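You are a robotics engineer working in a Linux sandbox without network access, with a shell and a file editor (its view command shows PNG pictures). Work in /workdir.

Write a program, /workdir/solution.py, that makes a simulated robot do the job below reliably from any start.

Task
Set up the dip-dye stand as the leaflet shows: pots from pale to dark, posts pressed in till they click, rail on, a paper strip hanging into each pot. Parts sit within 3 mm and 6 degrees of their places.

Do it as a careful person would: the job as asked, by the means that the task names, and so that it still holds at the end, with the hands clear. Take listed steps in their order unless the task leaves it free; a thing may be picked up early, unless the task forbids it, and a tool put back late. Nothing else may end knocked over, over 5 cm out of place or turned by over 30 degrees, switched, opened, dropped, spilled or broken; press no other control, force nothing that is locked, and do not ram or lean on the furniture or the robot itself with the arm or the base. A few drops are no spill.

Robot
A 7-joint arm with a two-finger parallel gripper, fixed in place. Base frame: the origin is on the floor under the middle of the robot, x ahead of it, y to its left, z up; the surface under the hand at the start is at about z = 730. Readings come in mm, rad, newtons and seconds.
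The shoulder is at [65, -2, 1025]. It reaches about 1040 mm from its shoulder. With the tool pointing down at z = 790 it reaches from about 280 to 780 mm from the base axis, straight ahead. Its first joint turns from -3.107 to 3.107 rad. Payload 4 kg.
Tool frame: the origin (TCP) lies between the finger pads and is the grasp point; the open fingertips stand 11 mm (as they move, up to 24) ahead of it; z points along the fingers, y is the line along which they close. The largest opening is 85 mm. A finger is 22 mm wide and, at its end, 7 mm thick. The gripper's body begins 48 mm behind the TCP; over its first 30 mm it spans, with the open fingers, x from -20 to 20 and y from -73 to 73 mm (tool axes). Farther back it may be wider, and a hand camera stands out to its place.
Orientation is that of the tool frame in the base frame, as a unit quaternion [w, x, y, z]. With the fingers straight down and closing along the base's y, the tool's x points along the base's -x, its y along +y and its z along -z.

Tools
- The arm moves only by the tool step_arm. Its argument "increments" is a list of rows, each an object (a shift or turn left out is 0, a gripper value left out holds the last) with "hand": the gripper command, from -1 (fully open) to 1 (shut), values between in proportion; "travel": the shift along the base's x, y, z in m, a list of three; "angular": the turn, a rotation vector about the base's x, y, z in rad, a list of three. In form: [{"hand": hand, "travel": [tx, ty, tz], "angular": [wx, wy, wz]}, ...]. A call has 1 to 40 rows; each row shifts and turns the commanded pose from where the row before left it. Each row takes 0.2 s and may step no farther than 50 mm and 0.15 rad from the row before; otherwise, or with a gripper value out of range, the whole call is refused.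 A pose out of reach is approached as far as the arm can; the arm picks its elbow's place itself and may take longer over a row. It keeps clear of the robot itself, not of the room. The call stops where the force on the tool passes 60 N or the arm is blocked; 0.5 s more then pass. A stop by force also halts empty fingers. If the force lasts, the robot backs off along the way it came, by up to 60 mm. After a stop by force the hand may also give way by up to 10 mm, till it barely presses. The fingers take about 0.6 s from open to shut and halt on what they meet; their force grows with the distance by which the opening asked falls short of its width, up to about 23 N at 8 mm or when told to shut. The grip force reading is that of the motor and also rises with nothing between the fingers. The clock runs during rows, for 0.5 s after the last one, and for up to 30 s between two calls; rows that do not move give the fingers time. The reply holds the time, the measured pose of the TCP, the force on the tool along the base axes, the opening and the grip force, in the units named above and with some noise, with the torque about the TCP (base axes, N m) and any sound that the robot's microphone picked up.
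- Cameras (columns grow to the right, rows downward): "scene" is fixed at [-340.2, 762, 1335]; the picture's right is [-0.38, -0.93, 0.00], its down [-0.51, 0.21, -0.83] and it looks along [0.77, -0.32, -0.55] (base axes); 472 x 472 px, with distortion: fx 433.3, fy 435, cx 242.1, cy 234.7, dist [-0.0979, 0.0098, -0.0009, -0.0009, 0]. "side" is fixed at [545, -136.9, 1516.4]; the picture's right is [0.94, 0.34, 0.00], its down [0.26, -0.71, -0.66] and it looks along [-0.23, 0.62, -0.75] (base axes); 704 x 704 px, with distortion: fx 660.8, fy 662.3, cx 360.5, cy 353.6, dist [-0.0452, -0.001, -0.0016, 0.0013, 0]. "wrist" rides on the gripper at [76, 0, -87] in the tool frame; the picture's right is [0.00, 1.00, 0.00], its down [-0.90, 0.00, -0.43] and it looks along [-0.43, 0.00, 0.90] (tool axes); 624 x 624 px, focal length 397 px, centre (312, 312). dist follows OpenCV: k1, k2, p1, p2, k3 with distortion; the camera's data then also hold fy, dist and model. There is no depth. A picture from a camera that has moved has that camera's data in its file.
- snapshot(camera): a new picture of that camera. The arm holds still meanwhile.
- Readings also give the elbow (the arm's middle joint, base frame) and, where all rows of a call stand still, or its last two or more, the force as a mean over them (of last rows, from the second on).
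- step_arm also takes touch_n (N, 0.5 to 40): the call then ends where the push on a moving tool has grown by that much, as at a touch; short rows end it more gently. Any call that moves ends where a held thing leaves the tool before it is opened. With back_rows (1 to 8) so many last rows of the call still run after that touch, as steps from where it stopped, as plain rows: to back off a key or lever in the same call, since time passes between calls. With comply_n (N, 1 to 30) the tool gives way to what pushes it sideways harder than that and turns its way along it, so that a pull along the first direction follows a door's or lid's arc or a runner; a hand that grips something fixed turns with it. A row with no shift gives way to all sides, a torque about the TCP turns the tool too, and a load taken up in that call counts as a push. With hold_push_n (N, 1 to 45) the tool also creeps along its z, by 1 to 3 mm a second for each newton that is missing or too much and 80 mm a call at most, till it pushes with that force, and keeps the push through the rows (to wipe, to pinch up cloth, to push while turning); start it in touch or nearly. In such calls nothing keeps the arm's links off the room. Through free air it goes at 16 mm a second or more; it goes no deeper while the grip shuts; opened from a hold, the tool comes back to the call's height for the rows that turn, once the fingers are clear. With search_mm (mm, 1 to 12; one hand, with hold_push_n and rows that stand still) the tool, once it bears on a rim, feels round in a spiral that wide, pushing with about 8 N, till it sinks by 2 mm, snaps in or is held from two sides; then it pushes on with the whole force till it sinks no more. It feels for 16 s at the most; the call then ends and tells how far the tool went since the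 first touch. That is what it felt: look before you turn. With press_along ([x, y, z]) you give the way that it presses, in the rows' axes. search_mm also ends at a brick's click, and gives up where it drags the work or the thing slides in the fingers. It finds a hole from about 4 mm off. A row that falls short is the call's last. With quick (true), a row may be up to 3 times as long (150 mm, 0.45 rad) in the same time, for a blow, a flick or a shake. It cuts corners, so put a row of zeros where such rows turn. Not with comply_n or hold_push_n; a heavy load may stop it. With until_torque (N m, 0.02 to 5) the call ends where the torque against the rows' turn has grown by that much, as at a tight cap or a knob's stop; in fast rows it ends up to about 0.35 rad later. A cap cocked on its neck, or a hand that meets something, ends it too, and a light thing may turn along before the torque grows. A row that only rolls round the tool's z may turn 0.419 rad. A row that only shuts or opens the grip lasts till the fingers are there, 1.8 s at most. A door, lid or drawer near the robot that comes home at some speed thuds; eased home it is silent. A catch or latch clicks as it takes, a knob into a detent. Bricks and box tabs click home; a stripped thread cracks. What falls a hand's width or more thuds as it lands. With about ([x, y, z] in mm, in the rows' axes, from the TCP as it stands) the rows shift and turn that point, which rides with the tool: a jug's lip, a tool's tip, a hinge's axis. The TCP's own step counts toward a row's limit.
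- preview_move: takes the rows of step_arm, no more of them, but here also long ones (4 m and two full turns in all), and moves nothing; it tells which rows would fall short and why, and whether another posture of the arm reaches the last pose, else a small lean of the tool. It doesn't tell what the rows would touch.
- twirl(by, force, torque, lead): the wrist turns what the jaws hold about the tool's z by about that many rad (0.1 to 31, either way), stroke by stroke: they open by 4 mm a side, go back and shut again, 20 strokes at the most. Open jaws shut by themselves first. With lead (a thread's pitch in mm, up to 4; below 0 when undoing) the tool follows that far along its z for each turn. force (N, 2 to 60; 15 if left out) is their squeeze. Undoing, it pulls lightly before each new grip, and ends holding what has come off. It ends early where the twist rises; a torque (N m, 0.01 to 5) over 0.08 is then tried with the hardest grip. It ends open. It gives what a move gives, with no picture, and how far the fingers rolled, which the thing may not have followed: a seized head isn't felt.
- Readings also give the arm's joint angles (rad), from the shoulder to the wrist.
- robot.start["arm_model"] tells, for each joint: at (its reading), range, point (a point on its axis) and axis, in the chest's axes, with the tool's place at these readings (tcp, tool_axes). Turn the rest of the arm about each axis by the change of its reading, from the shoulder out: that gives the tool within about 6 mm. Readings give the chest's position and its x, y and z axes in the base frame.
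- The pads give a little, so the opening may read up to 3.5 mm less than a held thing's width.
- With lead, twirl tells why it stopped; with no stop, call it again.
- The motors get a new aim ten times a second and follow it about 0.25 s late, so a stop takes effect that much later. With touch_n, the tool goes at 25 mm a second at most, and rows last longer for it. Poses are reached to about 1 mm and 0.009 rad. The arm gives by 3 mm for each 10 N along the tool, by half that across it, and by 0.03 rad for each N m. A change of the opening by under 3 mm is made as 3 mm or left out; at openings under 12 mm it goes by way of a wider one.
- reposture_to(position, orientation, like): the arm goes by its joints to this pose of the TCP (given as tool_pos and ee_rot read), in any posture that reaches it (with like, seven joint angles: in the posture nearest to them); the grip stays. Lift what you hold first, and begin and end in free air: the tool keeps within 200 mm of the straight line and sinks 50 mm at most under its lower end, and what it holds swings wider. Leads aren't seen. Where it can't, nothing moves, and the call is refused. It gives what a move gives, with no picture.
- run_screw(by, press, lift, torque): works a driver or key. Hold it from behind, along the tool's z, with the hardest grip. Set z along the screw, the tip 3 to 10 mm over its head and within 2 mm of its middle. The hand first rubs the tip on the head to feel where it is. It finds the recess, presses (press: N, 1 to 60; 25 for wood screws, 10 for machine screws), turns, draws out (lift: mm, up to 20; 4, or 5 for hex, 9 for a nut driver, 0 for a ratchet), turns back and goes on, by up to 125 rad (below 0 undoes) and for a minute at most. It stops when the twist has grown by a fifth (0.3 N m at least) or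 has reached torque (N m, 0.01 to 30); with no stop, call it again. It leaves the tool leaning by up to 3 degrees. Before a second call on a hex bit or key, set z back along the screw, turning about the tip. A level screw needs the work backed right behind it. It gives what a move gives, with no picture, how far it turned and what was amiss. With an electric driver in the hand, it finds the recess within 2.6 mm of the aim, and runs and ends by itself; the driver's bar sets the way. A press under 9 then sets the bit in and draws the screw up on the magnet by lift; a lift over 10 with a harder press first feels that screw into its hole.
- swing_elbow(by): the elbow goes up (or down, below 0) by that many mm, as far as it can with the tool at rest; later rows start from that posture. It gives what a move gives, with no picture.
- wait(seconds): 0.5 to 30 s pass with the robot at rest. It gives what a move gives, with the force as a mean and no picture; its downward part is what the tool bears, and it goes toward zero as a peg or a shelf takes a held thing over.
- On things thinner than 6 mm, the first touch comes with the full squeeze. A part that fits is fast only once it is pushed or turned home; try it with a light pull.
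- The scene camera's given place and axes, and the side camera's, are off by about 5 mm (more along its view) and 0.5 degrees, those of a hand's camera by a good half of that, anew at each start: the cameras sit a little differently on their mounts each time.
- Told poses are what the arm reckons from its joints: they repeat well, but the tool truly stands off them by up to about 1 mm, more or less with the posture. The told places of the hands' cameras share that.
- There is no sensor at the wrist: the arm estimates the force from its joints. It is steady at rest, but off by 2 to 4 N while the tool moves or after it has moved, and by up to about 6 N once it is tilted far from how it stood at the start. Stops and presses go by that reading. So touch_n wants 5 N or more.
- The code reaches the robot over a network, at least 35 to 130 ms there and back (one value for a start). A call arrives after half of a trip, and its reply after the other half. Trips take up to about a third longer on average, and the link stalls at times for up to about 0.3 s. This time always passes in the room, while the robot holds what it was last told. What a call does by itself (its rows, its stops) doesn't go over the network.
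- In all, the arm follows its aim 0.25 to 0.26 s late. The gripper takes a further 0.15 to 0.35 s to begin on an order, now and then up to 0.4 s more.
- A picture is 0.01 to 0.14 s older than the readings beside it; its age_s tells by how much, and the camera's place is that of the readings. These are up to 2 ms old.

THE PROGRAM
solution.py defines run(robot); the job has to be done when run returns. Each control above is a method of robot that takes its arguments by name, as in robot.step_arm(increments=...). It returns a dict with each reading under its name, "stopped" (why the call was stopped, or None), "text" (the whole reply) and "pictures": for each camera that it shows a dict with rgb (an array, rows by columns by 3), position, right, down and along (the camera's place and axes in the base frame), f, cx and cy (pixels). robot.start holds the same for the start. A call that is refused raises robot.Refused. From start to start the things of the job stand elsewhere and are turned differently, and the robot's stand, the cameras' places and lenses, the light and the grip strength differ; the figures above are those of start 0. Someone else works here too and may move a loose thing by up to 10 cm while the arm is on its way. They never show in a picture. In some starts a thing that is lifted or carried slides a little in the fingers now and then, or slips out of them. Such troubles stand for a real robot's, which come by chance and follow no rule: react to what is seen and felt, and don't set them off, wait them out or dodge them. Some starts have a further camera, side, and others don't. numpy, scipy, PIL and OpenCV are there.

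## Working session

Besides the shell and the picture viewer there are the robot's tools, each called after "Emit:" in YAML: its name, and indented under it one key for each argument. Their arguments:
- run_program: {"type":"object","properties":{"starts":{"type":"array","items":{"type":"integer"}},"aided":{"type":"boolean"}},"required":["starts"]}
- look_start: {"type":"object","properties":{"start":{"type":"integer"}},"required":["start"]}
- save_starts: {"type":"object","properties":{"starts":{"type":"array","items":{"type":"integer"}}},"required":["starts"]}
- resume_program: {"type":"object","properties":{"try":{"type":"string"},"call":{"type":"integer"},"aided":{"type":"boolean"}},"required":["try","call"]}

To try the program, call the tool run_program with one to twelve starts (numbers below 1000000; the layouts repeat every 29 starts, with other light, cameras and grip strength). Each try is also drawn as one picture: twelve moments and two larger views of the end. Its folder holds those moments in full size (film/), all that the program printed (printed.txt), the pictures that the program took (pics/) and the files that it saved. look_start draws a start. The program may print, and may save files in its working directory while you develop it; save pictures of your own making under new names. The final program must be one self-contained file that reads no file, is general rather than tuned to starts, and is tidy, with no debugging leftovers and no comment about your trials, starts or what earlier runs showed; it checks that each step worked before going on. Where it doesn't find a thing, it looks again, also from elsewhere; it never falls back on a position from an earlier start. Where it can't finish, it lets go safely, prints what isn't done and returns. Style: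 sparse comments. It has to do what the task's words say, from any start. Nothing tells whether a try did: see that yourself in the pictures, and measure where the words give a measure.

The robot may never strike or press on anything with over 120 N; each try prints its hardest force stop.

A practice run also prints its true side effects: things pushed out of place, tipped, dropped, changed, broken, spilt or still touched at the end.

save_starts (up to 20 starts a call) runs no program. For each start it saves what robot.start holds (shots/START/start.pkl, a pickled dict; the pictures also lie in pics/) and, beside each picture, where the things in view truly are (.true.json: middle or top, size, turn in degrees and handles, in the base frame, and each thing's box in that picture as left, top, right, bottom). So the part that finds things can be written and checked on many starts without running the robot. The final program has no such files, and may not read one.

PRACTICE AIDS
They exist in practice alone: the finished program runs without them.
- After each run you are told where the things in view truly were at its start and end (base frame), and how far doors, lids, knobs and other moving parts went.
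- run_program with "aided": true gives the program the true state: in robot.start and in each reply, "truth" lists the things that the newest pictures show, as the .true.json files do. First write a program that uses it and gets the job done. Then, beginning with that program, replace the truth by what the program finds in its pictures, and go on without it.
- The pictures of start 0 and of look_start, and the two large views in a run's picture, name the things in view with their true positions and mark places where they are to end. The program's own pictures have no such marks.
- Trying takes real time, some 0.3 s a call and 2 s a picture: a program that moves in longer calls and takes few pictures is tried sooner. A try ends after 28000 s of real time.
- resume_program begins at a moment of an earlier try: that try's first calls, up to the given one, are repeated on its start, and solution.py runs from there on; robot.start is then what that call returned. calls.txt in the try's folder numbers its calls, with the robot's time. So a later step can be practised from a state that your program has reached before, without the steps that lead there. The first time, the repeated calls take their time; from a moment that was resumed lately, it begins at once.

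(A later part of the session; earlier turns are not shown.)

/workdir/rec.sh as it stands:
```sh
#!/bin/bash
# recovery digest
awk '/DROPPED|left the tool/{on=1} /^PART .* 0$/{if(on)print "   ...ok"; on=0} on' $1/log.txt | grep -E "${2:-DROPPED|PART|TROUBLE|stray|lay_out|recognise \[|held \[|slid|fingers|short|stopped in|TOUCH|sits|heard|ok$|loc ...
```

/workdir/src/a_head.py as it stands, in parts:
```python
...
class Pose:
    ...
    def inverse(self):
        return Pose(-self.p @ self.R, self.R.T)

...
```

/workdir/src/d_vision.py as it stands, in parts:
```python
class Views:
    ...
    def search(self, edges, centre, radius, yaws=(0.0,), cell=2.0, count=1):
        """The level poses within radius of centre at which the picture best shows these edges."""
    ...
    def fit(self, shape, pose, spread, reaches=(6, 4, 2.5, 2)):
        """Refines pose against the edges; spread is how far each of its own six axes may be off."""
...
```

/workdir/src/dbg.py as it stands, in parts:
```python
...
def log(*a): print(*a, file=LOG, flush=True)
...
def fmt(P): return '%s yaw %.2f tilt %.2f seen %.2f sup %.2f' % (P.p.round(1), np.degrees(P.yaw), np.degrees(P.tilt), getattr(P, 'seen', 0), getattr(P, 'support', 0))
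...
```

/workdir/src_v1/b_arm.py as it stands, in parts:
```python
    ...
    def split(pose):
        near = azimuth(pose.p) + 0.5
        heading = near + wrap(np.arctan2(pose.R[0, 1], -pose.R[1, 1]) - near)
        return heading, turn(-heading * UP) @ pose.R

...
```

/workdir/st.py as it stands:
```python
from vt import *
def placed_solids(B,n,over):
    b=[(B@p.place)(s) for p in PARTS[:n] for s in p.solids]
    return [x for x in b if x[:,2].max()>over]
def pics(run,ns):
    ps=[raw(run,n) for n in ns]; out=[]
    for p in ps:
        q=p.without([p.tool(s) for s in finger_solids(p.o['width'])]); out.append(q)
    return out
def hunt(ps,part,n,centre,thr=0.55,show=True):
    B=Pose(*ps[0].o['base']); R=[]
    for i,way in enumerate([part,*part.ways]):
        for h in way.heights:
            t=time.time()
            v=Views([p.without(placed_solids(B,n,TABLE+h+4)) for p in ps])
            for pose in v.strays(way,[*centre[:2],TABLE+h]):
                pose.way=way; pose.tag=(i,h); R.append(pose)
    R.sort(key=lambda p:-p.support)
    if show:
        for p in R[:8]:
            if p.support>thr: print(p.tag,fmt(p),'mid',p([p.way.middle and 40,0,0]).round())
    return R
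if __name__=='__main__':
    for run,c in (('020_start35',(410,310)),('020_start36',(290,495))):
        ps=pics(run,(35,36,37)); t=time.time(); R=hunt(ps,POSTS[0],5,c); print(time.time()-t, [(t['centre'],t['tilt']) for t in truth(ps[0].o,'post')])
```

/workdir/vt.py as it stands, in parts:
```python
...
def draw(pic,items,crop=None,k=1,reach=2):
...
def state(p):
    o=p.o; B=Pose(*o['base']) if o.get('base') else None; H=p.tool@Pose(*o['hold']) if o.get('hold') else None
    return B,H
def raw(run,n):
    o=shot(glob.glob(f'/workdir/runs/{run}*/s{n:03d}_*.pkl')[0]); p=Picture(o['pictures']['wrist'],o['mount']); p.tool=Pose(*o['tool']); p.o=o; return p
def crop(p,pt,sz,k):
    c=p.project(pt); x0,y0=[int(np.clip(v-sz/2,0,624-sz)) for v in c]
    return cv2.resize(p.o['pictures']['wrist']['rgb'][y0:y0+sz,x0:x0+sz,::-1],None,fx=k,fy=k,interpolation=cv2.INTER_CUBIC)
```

```bash
cd /workdir; grep -B3 -A2 "slid \[" runs/022_start52/log.txt | grep -E "PIC|slid|held" | cut -c1-170 | head -40; echo; for r in runs/022*; do echo $r $(grep -A1 "held \[.*paper" $r/log.txt | grep -oE "(held|slid).*sup [0-9.]+" | sed -E 's/ \[.*sup//' | sed 's/held//; s/slid /s/' | head -40 | tr '\n' ' '); done
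```

```text
  PIC 48 deliver
   held [209.4 665.7 964.7] yaw -144.26 tilt 1.13 seen 1.00 sup 0.67 [ 0.54 -0.28 -0.45] [ 0.45  0.05 -0.  ] TRUE rail [210.0, 664.0, 927.0] yaw -108.0 tilt 2
   slid [213.2 668.5 961.8] yaw -144.29 tilt 1.98 seen 1.00 sup 0.75 [-4.15 -0.37 -3.35] [ 0.56 -1.78  0.  ]
  PIC 49 deliver
   held [209.3 663.7 867.4] yaw -144.21 tilt 0.60 seen 1.00 sup 0.71 [-0.13  0.13  0.02] [ 0.17  0.29 -0.  ] TRUE rail [209.0, 663.0, 829.0] yaw -108.0 tilt 1
   slid [213.2 666.7 866.2] yaw -144.22 tilt 2.44 seen 1.00 sup 0.69 [-4.99 -0.04 -1.25] [ 0.27 -2.56  0.01]
  PIC 59 deliver
   held [293.8 525.9 899.7] yaw 125.25 tilt 1.17 seen 0.61 sup 0.63 [ 0.07 -0.24 -0.18] [ 0.05  0.87 -0.01] TRUE slotted [294.0, 525.0, 895.0] yaw -55.0 tilt 0
   slid [294.2 525.4 899.1] yaw 125.24 tilt 1.37 seen 0.61 sup 0.68 [-0.62 -0.21 -0.82] [ 0.06  1.07 -0.02]
  PIC 60 deliver
   held [293.1 525.1 884.4] yaw 125.29 tilt 0.18 seen 0.62 sup 0.64 [-0.09 -0.06 -0.55] [ 0.05 -0.2   0.03] TRUE slotted [293.0, 525.0, 880.0] yaw -55.0 tilt 0
   slid [293.1 525.1 884.2] yaw 125.28 tilt 0.28 seen 0.62 sup 0.67 [-0.07 -0.05 -0.7 ] [ 0.06 -0.1   0.03]
  PIC 71 deliver
   held [226.4 616.8 988.6] yaw 35.41 tilt 0.34 seen 1.00 sup 0.71 [ 0.14  0.03 -0.08] [ 0.13 -0.17 -0.02] TRUE paper [226.0, 616.0, 937.0] yaw -55.0 tilt 0
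   slid [231.9 620.9 979.6] yaw 35.42 tilt 4.43 seen 1.00 sup 0.83 [ 7.01  0.2  -9.1 ] [ 0.17  4.52 -0.02]
   held [227.8 616.8 989.7] yaw 35.92 tilt 4.06 seen 1.00 sup 0.70 [-1.04 -0.07  1.03] [-0.   -3.91 -0.03] TRUE paper [231.0, 618.0, 938.0] yaw -54.0 tilt 4
   slid [223.7 613.9 982.8] yaw 35.96 tilt 11.95 seen 1.00 sup 0.80 [-6.07  0.02 -5.82] [ -0.03 -11.79  -0.02]
  PIC 73 deliver
   held [228.5 616.7 990.2] yaw 35.66 tilt 0.16 seen 1.00 sup 0.70 [0.3  0.06 0.06] [ 0.01  0.12 -0.03] TRUE paper [228.0, 616.0, 938.0] yaw -55.0 tilt 0
   slid [233.4 620.3 981.3] yaw 35.66 tilt 4.40 seen 1.00 sup 0.83 [ 6.28  0.16 -8.83] [ 0.18  4.54 -0.05]
  PIC 85 deliver
   held [228.1 617.3 989.4] yaw 36.01 tilt 0.12 seen 1.00 sup 0.67 [0.18 0.02 0.12] [ 0.07 -0.12  0.  ] TRUE paper [228.0, 616.0, 937.0] yaw -54.0 tilt 0
   slid [225.  615.2 984.5] yaw 36.02 tilt 4.93 seen 1.00 sup 0.86 [-3.51  0.16 -4.8 ] [ 0.16 -5.13  0.01]
  PIC 86 deliver
   held [228.7 617.9 990. ] yaw 35.86 tilt 0.56 seen 1.00 sup 0.67 [0.29 0.03 0.06] [ 0.03 -0.38  0.01] TRUE paper [228.0, 617.0, 942.0] yaw -54.0 tilt 5
   slid [236.4 623.5 984. ] yaw 35.85 tilt 9.46 seen 1.00 sup 0.85 [ 9.81  0.04 -5.98] [0.07 9.62 0.01]
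  PIC 100 deliver
   held [226.9 615.1 988.8] yaw 35.72 tilt 0.21 seen 1.00 sup 0.74 [-0.5  -0.06 -0.38] [ 0.09 -0.18  0.01] TRUE paper [227.0, 615.0, 939.0] yaw -54.0 tilt 1
   slid [233.6 620.2 983.7] yaw 35.73 tilt 5.31 seen 1.00 sup 0.86 [ 7.87  0.16 -5.51] [ 0.24  4.95 -0.  ]
  PIC 101 deliver
   held [227.3 616.1 989.7] yaw 35.73 tilt 0.37 seen 1.00 sup 0.74 [-0.01 -0.07 -0.52] [ 0.06 -0.12  0.  ] TRUE paper [229.0, 616.0, 940.0] yaw -54.0 tilt 0
   slid [234.1 621.2 984.7] yaw 35.71 tilt 4.85 seen 1.00 sup 0.86 [ 8.46  0.16 -5.56] [ 0.22  5.05 -0.  ]
  PIC 119 deliver
   held [228.8 616.  988.7] yaw -144.39 tilt 0.37 seen 1.00 sup 0.35 [-0.66 -0.11 -0.43] [-0.18 -0.24 -0.01] TRUE paper [228.0, 615.0, 935.0] yaw -55.0 tilt 2
   slid [229.  616.  989.5] yaw -144.38 tilt 10.22 seen 1.00 sup 0.49 [-0.81  0.02  0.41] [ -0.03 -10.14  -0.01]
  PIC 127 deliver
   held [228.1 617.3 988.9] yaw 35.29 tilt 0.21 seen 1.00 sup 0.64 [0.16 0.1  0.16] [ 0.01 -0.08 -0.  ] TRUE paper [228.0, 616.0, 936.0] yaw -55.0 tilt 0
   slid [225.2 614.9 984. ] yaw 35.32 tilt 4.91 seen 1.00 sup 0.86 [-3.5  -0.14 -4.66] [-0.12 -4.88  0.01]
  PIC 129 deliver
   held [227.7 616.8 989.4] yaw 35.82 tilt 1.79 seen 1.00 sup 0.56 [ 0.24 -0.01 -0.64] [ 0.    1.6  -0.02] TRUE paper [225.0, 614.0, 943.0] yaw -54.0 tilt 9

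runs/022_start50
runs/022_start51 0.98 0.98 1.00 1.00 0.87 1.00
runs/022_start52 0.71 s0.83 0.70 s0.80 0.70 s0.83 0.77 0.88 0.95 0.88 0.88 0.86 0.67 s0.86 0.67 s0.85 0.81 0.85 0.85 0.82 0.82 0.85 0.81 0.75 0.74 s0.86 0.74 s0.86 0.75 0.75 0.75 0.75 0.75 0.75 0.35 s0.49 0.64 s0.86 0.79 0.56
runs/022_start53
runs/022_start54 0.93 0.89 0.89 0.98 0.92
runs/022_start55 0.85 0.76 0.75 s0.82 0.71 s0.84
runs/022_start56 0.98 1.00
runs/022_start57 0.96 1.00 0.91 1.00
runs/022_start58 0.76 0.64 s0.77 0.69 s0.85 0.85 0.84 0.87 0.89
runs/022_start60 0.41 s0.54 0.37 s0.49 0.16 s0.40 0.87 0.87 0.85 0.87
runs/022_start61 0.85 0.75 s0.86 0.73 s0.86 0.69 s0.95 0.65 s0.79 0.28 s0.58 0.33 s0.58 0.34 s0.55 0.33 s0.58 0.34 s0.55 0.55 s0.91 0.91
runs/022_start62 0.87 0.89 0.95 0.87 0.97 1.00
```

```bash
cd /workdir; cat > v4.py <<'E'
from st import *
ims=[]
items=eval(sys.argv[1])
for run,n in items:
    p=raw(run,n); B,H=state(p)
    f=p.fit(held_strip_edges,H,np.r_[3, 0.5, 1.5, np.radians([0.5, 2, 0.3])])
    print(run,n,fmt(f))
    c=f([0,0,-45])
    a=draw(p,[(held_strip_edges,f)],(c,250),3)[:,150:600]; b=crop(p,c,250,3)[:,150:600]
    ims.append(np.vstack([a,b]))
cv2.imwrite('pics/v1.png',np.hstack(ims))
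E
grep -B2 "held \[.*paper" runs/022_start5[58]/log.txt runs/022_start61/log.txt | grep -E "PIC|held" | cut -c1-130 | head -40;  python v4.py "[('022_start52',71),('022_start52',85),('022_start52',127),('022_start52',119)]"
```

```text
runs/022_start55/log.txt-  PIC 58 deliver
runs/022_start55/log.txt:   held [353.9 468.5 989.5] yaw 45.25 tilt 0.20 seen 1.00 sup 0.85 [0.24 0.17 0.5 ] [ 0.16  0.01 -0.02] T
runs/022_start55/log.txt-  PIC 62 deliver
runs/022_start55/log.txt:   held [394.1 428.7 989.7] yaw 45.24 tilt 0.45 seen 1.00 sup 0.76 [ 0.09  0.11 -0.57] [ 0.07 -0.32 -0.  
runs/022_start55/log.txt-  PIC 66 deliver
runs/022_start55/log.txt:   held [433.4 389.2 989.6] yaw 45.79 tilt 0.10 seen 1.00 sup 0.75 [-0.16  0.01 -0.16] [ 0.14 -0.04  0.  
runs/022_start55/log.txt-  PIC 86 deliver
runs/022_start55/log.txt:   held [473.  351.2 988.7] yaw 45.38 tilt 0.27 seen 1.00 sup 0.71 [-0.26  0.12  0.09] [ 0.26  0.07 -0.01
runs/022_start58/log.txt-  PIC 64 deliver
runs/022_start58/log.txt:   held [265.7 535.5 990.2] yaw 48.37 tilt 0.26 seen 1.00 sup 0.76 [-0.8   0.1  -0.18] [ 0.32 -0.28  0.02
runs/022_start58/log.txt-  PIC 73 deliver
runs/022_start58/log.txt:   held [310.2 499.2 989.8] yaw 48.72 tilt 0.38 seen 1.00 sup 0.64 [-0.03 -0.28 -0.23] [-0.39  0.25 -0.01
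runs/022_start58/log.txt-  PIC 77 deliver
runs/022_start58/log.txt:   held [352.8 461.5 990. ] yaw 48.38 tilt 0.36 seen 1.00 sup 0.69 [-0.03  0.04  0.09] [-0.08 -0.27 -0.01
runs/022_start58/log.txt-  PIC 78 deliver
runs/022_start58/log.txt:   held [350.7 462.7 991.1] yaw 48.30 tilt 0.26 seen 1.00 sup 0.85 [ 0.06 -0.09  0.16] [-0.1   0.34 -0.03
runs/022_start58/log.txt-  PIC 79 deliver
runs/022_start58/log.txt:   held [351.3 461.1 990.2] yaw 48.79 tilt 0.30 seen 1.00 sup 0.84 [-0.05  0.08  0.16] [ 0.07  0.32 -0.03
runs/022_start58/log.txt-  PIC 83 deliver
runs/022_start58/log.txt:   held [393.5 424.6 990.6] yaw 48.47 tilt 0.35 seen 1.00 sup 0.87 [0.79 0.1  0.56] [0.14 0.33 0.01] TRUE
runs/022_start58/log.txt-  PIC 88 deliver
runs/022_start58/log.txt:   held [434.8 388.3 989.7] yaw 48.83 tilt 0.36 seen 1.00 sup 0.89 [0.39 0.21 0.16] [ 0.27 -0.    0.01] T
runs/022_start61/log.txt-  PIC 66 deliver
runs/022_start61/log.txt:   held [186.4 566.8 989.6] yaw 38.43 tilt 0.19 seen 1.00 sup 0.85 [0.19 0.23 0.09] [ 0.11 -0.27 -0.  ] T
runs/022_start61/log.txt-  PIC 70 deliver
runs/022_start61/log.txt:   held [220.2 521.3 987.9] yaw 38.65 tilt 0.56 seen 1.00 sup 0.75 [-0.58  0.13 -0.49] [ 0.23 -0.42 -0.  
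runs/022_start61/log.txt-  PIC 74 deliver
runs/022_start61/log.txt:   held [255.4 478.  988.9] yaw 38.36 tilt 0.72 seen 1.00 sup 0.73 [-0.74  0.06  0.32] [-0.   -0.71 -0.03
runs/022_start61/log.txt-  PIC 79 deliver
runs/022_start61/log.txt:   held [290.7 433.9 989.5] yaw 38.45 tilt 0.13 seen 1.00 sup 0.69 [ 0.38  0.08 -0.29] [ 0.22 -0.25 -0.  
runs/022_start61/log.txt-  PIC 80 deliver
runs/022_start61/log.txt:   held [291.  435.4 990.5] yaw 38.55 tilt 0.86 seen 1.00 sup 0.65 [ 0.49  0.14 -0.14] [ 0.12  0.73 -0.02
runs/022_start61/log.txt-  PIC 90 deliver
runs/022_start61/log.txt:   held [326.1 390.5 989. ] yaw 38.58 tilt 2.29 seen 1.00 sup 0.28 [ 0.35 -0.   -0.8 ] [0.01 2.3  0.01] T
runs/022_start61/log.txt-  PIC 96 deliver
runs/022_start61/log.txt:   held [325.  391.  989.5] yaw 38.62 tilt 0.37 seen 1.00 sup 0.33 [ 0.26  0.   -0.16] [-0.03  0.34 -0.02
runs/022_start61/log.txt-  PIC 102 deliver
runs/022_start61/log.txt:   held [326.6 390.3 989.3] yaw 38.46 tilt 1.89 seen 1.00 sup 0.34 [ 0.49  0.   -0.68] [-0.    1.83 -0.  
runs/022_start61/log.txt-  PIC 108 deliver
runs/022_start61/log.txt:   held [325.9 391.  989.2] yaw 38.30 tilt 0.28 seen 1.00 sup 0.33 [ 1.22  0.   -0.24] [0.03 0.19 0.02] T
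022_start52 71 [226.4 616.8 988.6] yaw 35.41 tilt 0.34 seen 1.00 sup 0.71
022_start52 85 [228.1 617.3 989.4] yaw 36.01 tilt 0.12 seen 1.00 sup 0.67
022_start52 127 [228.1 617.3 988.9] yaw 35.29 tilt 0.21 seen 1.00 sup 0.64
022_start52 119 [228.8 616.  988.7] yaw -144.39 tilt 0.37 seen 1.00 sup 0.35
```

View /workdir/pics/v1.png

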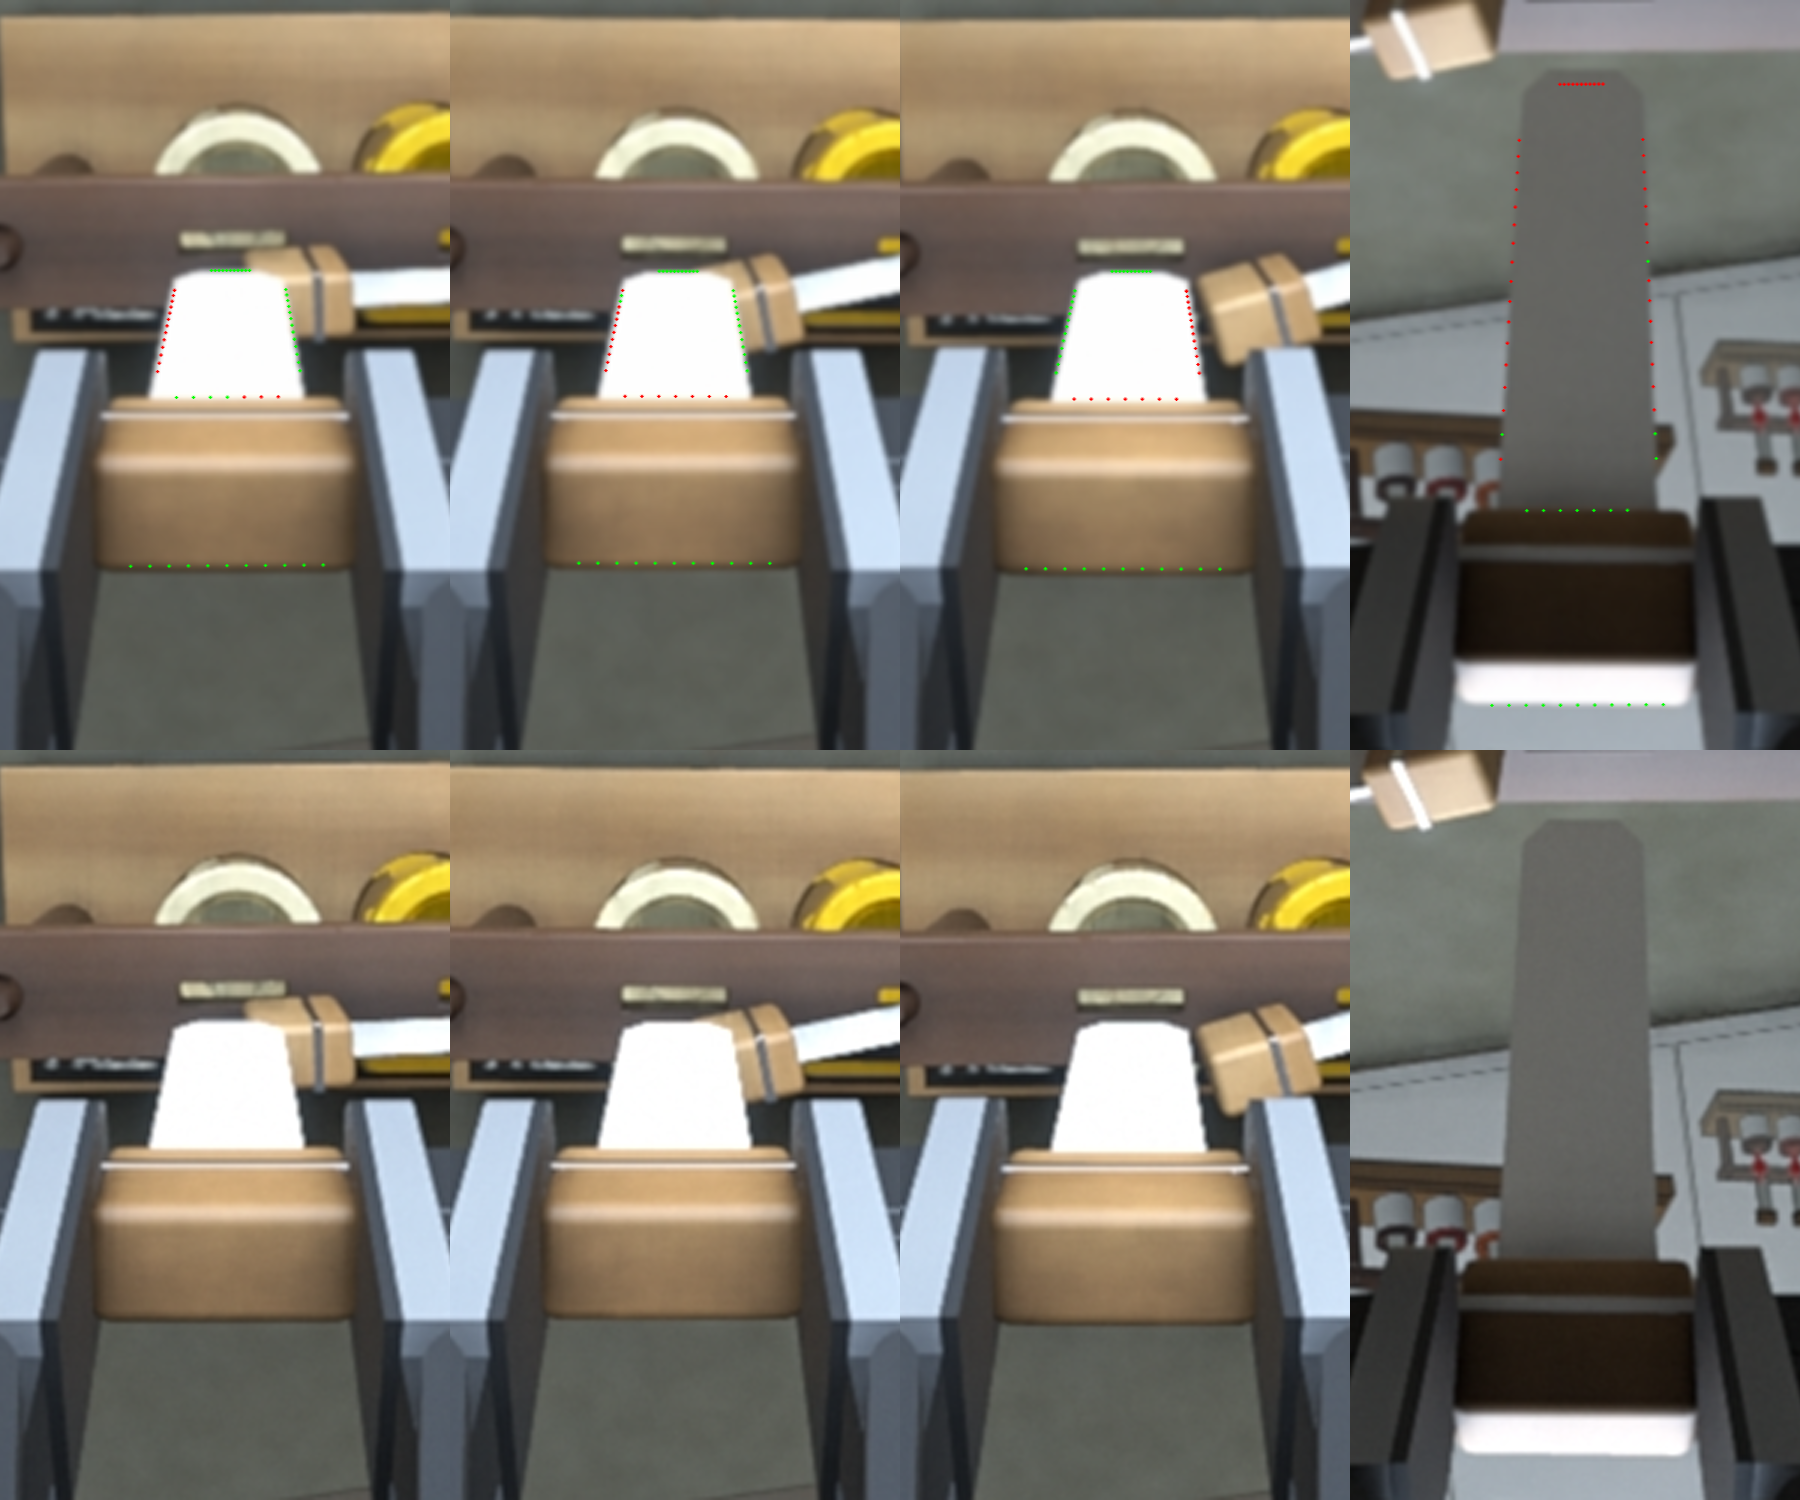

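```bash
cd /workdir; cat > hsv.py <<'E'
from st import *
import re,pickle
# collect all held-strip pictures with truth
def collect():
    out=[]
    for f in sorted(glob.glob('runs/01[3-9]*/log.txt')+glob.glob('runs/02*/log.txt')):
        run=f.split('/')[1]; n=None; first=True
        for l in open(f):
            if 'PIC' in l: n=int(l.split()[1])
            if l.strip().startswith('fingers'): first=True
            if l.startswith('   held [') and 'paper' in l:
                m=re.search(r'TRUE paper \[(.*?)\] yaw (\S+) tilt (\S+)',l)
                out.append((run,n,first,np.array(eval(m.group(1))),float(m.group(3)))); first=False
    return out
if __name__=='__main__':
  for run,n,first,c,tilt in collect():
    if not first: continue
    try: p=raw(run,n)
    except Exception as e: continue
    B,H=state(p)
    d=H.inverse()(c)+[0,0,52.5]
    if np.abs(d).max()>2.6 or tilt>1: print(run,n,d.round(1),tilt)
E
python hsv.py
```

```text
014_start11 58 [-0.5  1.4 -3.5] 0.0
016_start23 54 [-1.   0.4 -3.2] 0.0
016_start23 58 [ 0.6  0.5 -2.7] 0.0
017_start20 70 [ 1.3  0.3 -5. ] 1.0
022_start51 83 [2.4 0.4 0.8] 3.0
022_start52 99 [2.9 0.2 1.8] 3.0
022_start52 119 [ 0.5  0.3 -1.6] 2.0
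022_start52 135 [-5.4 -0.7 -0.6] 0.0
022_start52 174 [-6.1 -0.5 -0.5] 0.0
022_start56 75 [ 3.5  0.9 -1. ] 2.0
022_start60 108 [-1.2 -0.3 -1.3] 2.0
022_start60 115 [-1.7  0.5 11.1] 1.0
022_start61 90 [46.9 -0.7 41.7] 86.0
022_start61 96 [46.7 -1.3 41.9] 87.0
022_start61 102 [47.7 -0.8 43.6] 86.0
022_start61 108 [48.3 -0.2 44.1] 88.0
022_start61 123 [47.1 -1.1 44. ] 86.0
022_start62 67 [-1.8 -0.1 -2.7] 0.0
022_start62 102 [ 4.5  0.7 -1.2] 1.0
```

```bash
cd /workdir; python v4.py "[('022_start60',108),('022_start60',115),('022_start61',90),('022_start62',102)]"; cp pics/v1.png pics/v2.png;  python v4.py "[('022_start51',83),('022_start56',75),('022_start58',73),('022_start61',79)]"; ./rec.sh runs/022_start61 | grep -v "stray" | sed -n 14,50p
```

```text
022_start60 108 [172.3 592.9 989.3] yaw -139.28 tilt 0.34 seen 1.00 sup 0.41
022_start60 115 [171.3 591.4 989.4] yaw -139.11 tilt 0.12 seen 1.00 sup 0.16
022_start61 90 [326.1 390.5 989. ] yaw 38.58 tilt 2.29 seen 1.00 sup 0.28
022_start62 102 [419.7 321.6 989.8] yaw 40.12 tilt 2.25 seen 1.00 sup 0.97
022_start51 83 [260.  450.5 989.5] yaw 53.65 tilt 2.86 seen 1.00 sup 1.00
022_start56 75 [272.5 404.2 989.2] yaw 64.45 tilt 2.54 seen 1.00 sup 0.98
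022_start58 73 [310.2 499.2 989.8] yaw 48.72 tilt 0.38 seen 1.00 sup 0.64
022_start61 79 [290.7 433.9 989.5] yaw 38.45 tilt 0.13 seen 1.00 sup 0.69
 fingers 0 w 18.0 38.7 F [2.0, 0.3, -0.5] [ 53.9 602.9 769.8] 
 held [343.2 342.8 965.9] yaw 38.41 tilt 0.17 seen 1.00 sup 0.61 [1.89 0.14 0.02] [-0.52 0.14 -0. ] TRUE rail [342.0, 341.0, 925.0] yaw 146.0 tilt 1
 slid [344. 343.4 965.4] yaw 38.42 tilt 1.09 seen 1.00 sup 0.62 [ 2.9 0.13 -0.51] [-0.51 1.11 0.01]
 held [343.3 341.7 868.8] yaw 38.08 tilt 0.25 seen 1.00 sup 0.51 [ 0.46 -0.17 0.15] [-0.12 -0. 0. ] TRUE rail [341.0, 340.0, 828.0] yaw 145.0 tilt 1
 slid [340.8 339.9 867. ] yaw 38.08 tilt 1.58 seen 1.00 sup 0.77 [-2.63 0.03 -1.61] [-0.16 -1.34 0. ]
 send 14 {'touch_n': 7} None to [369.7 358.7 845.4] F [0.7, -0.1, -1.4] w 18.0 t 343.7 stopped in row 13: TOUCH
 short -0.1 miss 0.56
 send 12 {'touch_n': 25} None to [368.7 359.4 833.8] F [-1.0, -2.2, 19.6] w 18.0 t 346.7 heard: snap
 fingers 34.0 w 34.3 0.2 F [0.4, 0.5, -1.0] [368.4 359.5 844.3] 
 sits [356.7 350.4 841.6] yaw 38.35 tilt 0.16 seen 1.00 sup 0.87 [-0.26 0.27 -0.44] [-0. 0.16] TRUE rail [356.0, 349.0, 802.0] yaw 146.0 tilt 0
 ...ok
DROPPED strip 5 0 11 [305. 150. 243.]
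TROUBLE dropped
PART strip 5 1
 fingers 40.0 w 40.3 0.0 F [3.1, 0.9, -0.4] [563.3 331.6 999.1] 
 recognise [512.2 252.9 844.1] yaw 44.52 tilt 0.01 seen 1.00 sup 0.83 [0.3 0.1 1.4] TRUE paper [545.0, 285.0, 834.0] yaw -45.0 tilt 86
 recognise [512.4 253.3 845.1] yaw 45.19 tilt 0.03 seen 1.00 sup 0.87 [0.2 0.4 1. ] TRUE paper [545.0, 285.0, 834.0] yaw -45.0 tilt 86
 fingers 21.5 w 27.6 23.0 F [-0.4, 1.2, 5.0] [510.7 253. 856.5] 
 held [326.1 390.5 989. ] yaw 38.58 tilt 2.29 seen 1.00 sup 0.28 [ 0.35 -0. -0.8 ] [0.01 2.3 0.01] TRUE paper [363.0, 419.0, 979.0] yaw -52.0 tilt 86
 slid [327.7 391.8 984.4] yaw 38.49 tilt 13.69 seen 1.00 sup 0.58 [ 2.42 0. -5.39] [-0.01 13.72 -0.01]
TROUBLE the rail is not where it was
PART strip 5 2
 fingers 40.0 w 40.3 0.1 F [2.0, -0.8, 2.4] [506.7 248.3 855.5] 
 recognise [511.5 255.7 844.9] yaw 44.57 tilt 0.01 seen 1.00 sup 0.77 [0.3 0.3 1.6] TRUE paper [544.0, 286.0, 834.0] yaw -46.0 tilt 86
 recognise [511.3 255.7 845.1] yaw 44.10 tilt 0.03 seen 1.00 sup 0.87 [-0.3 -0. 0.2] TRUE paper [544.0, 286.0, 834.0] yaw -46.0 tilt 86
 fingers 21.5 w 27.1 22.7 F [-0.3, 0.2, 3.3] [509.2 255.3 856.6] 
 held [325. 391. 989.5] yaw 38.62 tilt 0.37 seen 1.00 sup 0.33 [ 0.26 0. -0.16] [-0.03 0.34 -0.02] TRUE paper [362.0, 419.0, 979.0] yaw -52.0 tilt 87
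 slid [323.8 390.1 972.2] yaw 38.64 tilt 13.43 seen 1.00 sup 0.58 [ -1.25 -0. -17.47] [-0. 13.4 -0.01]
TROUBLE the rail is not where it was
PART strip 5 3
 fingers 40.0 w 40.3 0.1 F [0.7, 0.0, 0.1] [505.4 251.4 868. ] 
 recognise [511.2 257.3 843.7] yaw 43.64 tilt 0.01 seen 1.00 sup 0.87 [-0.4 -0.2 0.9] TRUE paper [545.0, 288.0, 834.0] yaw -46.0 tilt 86
 recognise [511.3 257.5 843.7] yaw 43.68 tilt 0.01 seen 1.00 sup 0.60 [0.1 0.1 0. ] TRUE paper [545.0, 288.0, 834.0] yaw -46.0 tilt 86
 fingers 21.5 w 27.1 23.1 F [-0.2, 0.4, 4.9] [509.7 257.4 856.3] 
 held [326.6 390.3 989.3] yaw 38.46 tilt 1.89 seen 1.00 sup 0.34 [ 0.49 0. -0.68] [-0. 1.83 -0. ] TRUE paper [364.0, 419.0, 981.0] yaw -52.0 tilt 86
 slid [324.2 388.3 968.9] yaw 38.43 tilt 13.77 seen 1.00 sup 0.55 [ -2.62 0. -21.06] [ 0. 13.72 0.01]
TROUBLE the rail is not where it was
```

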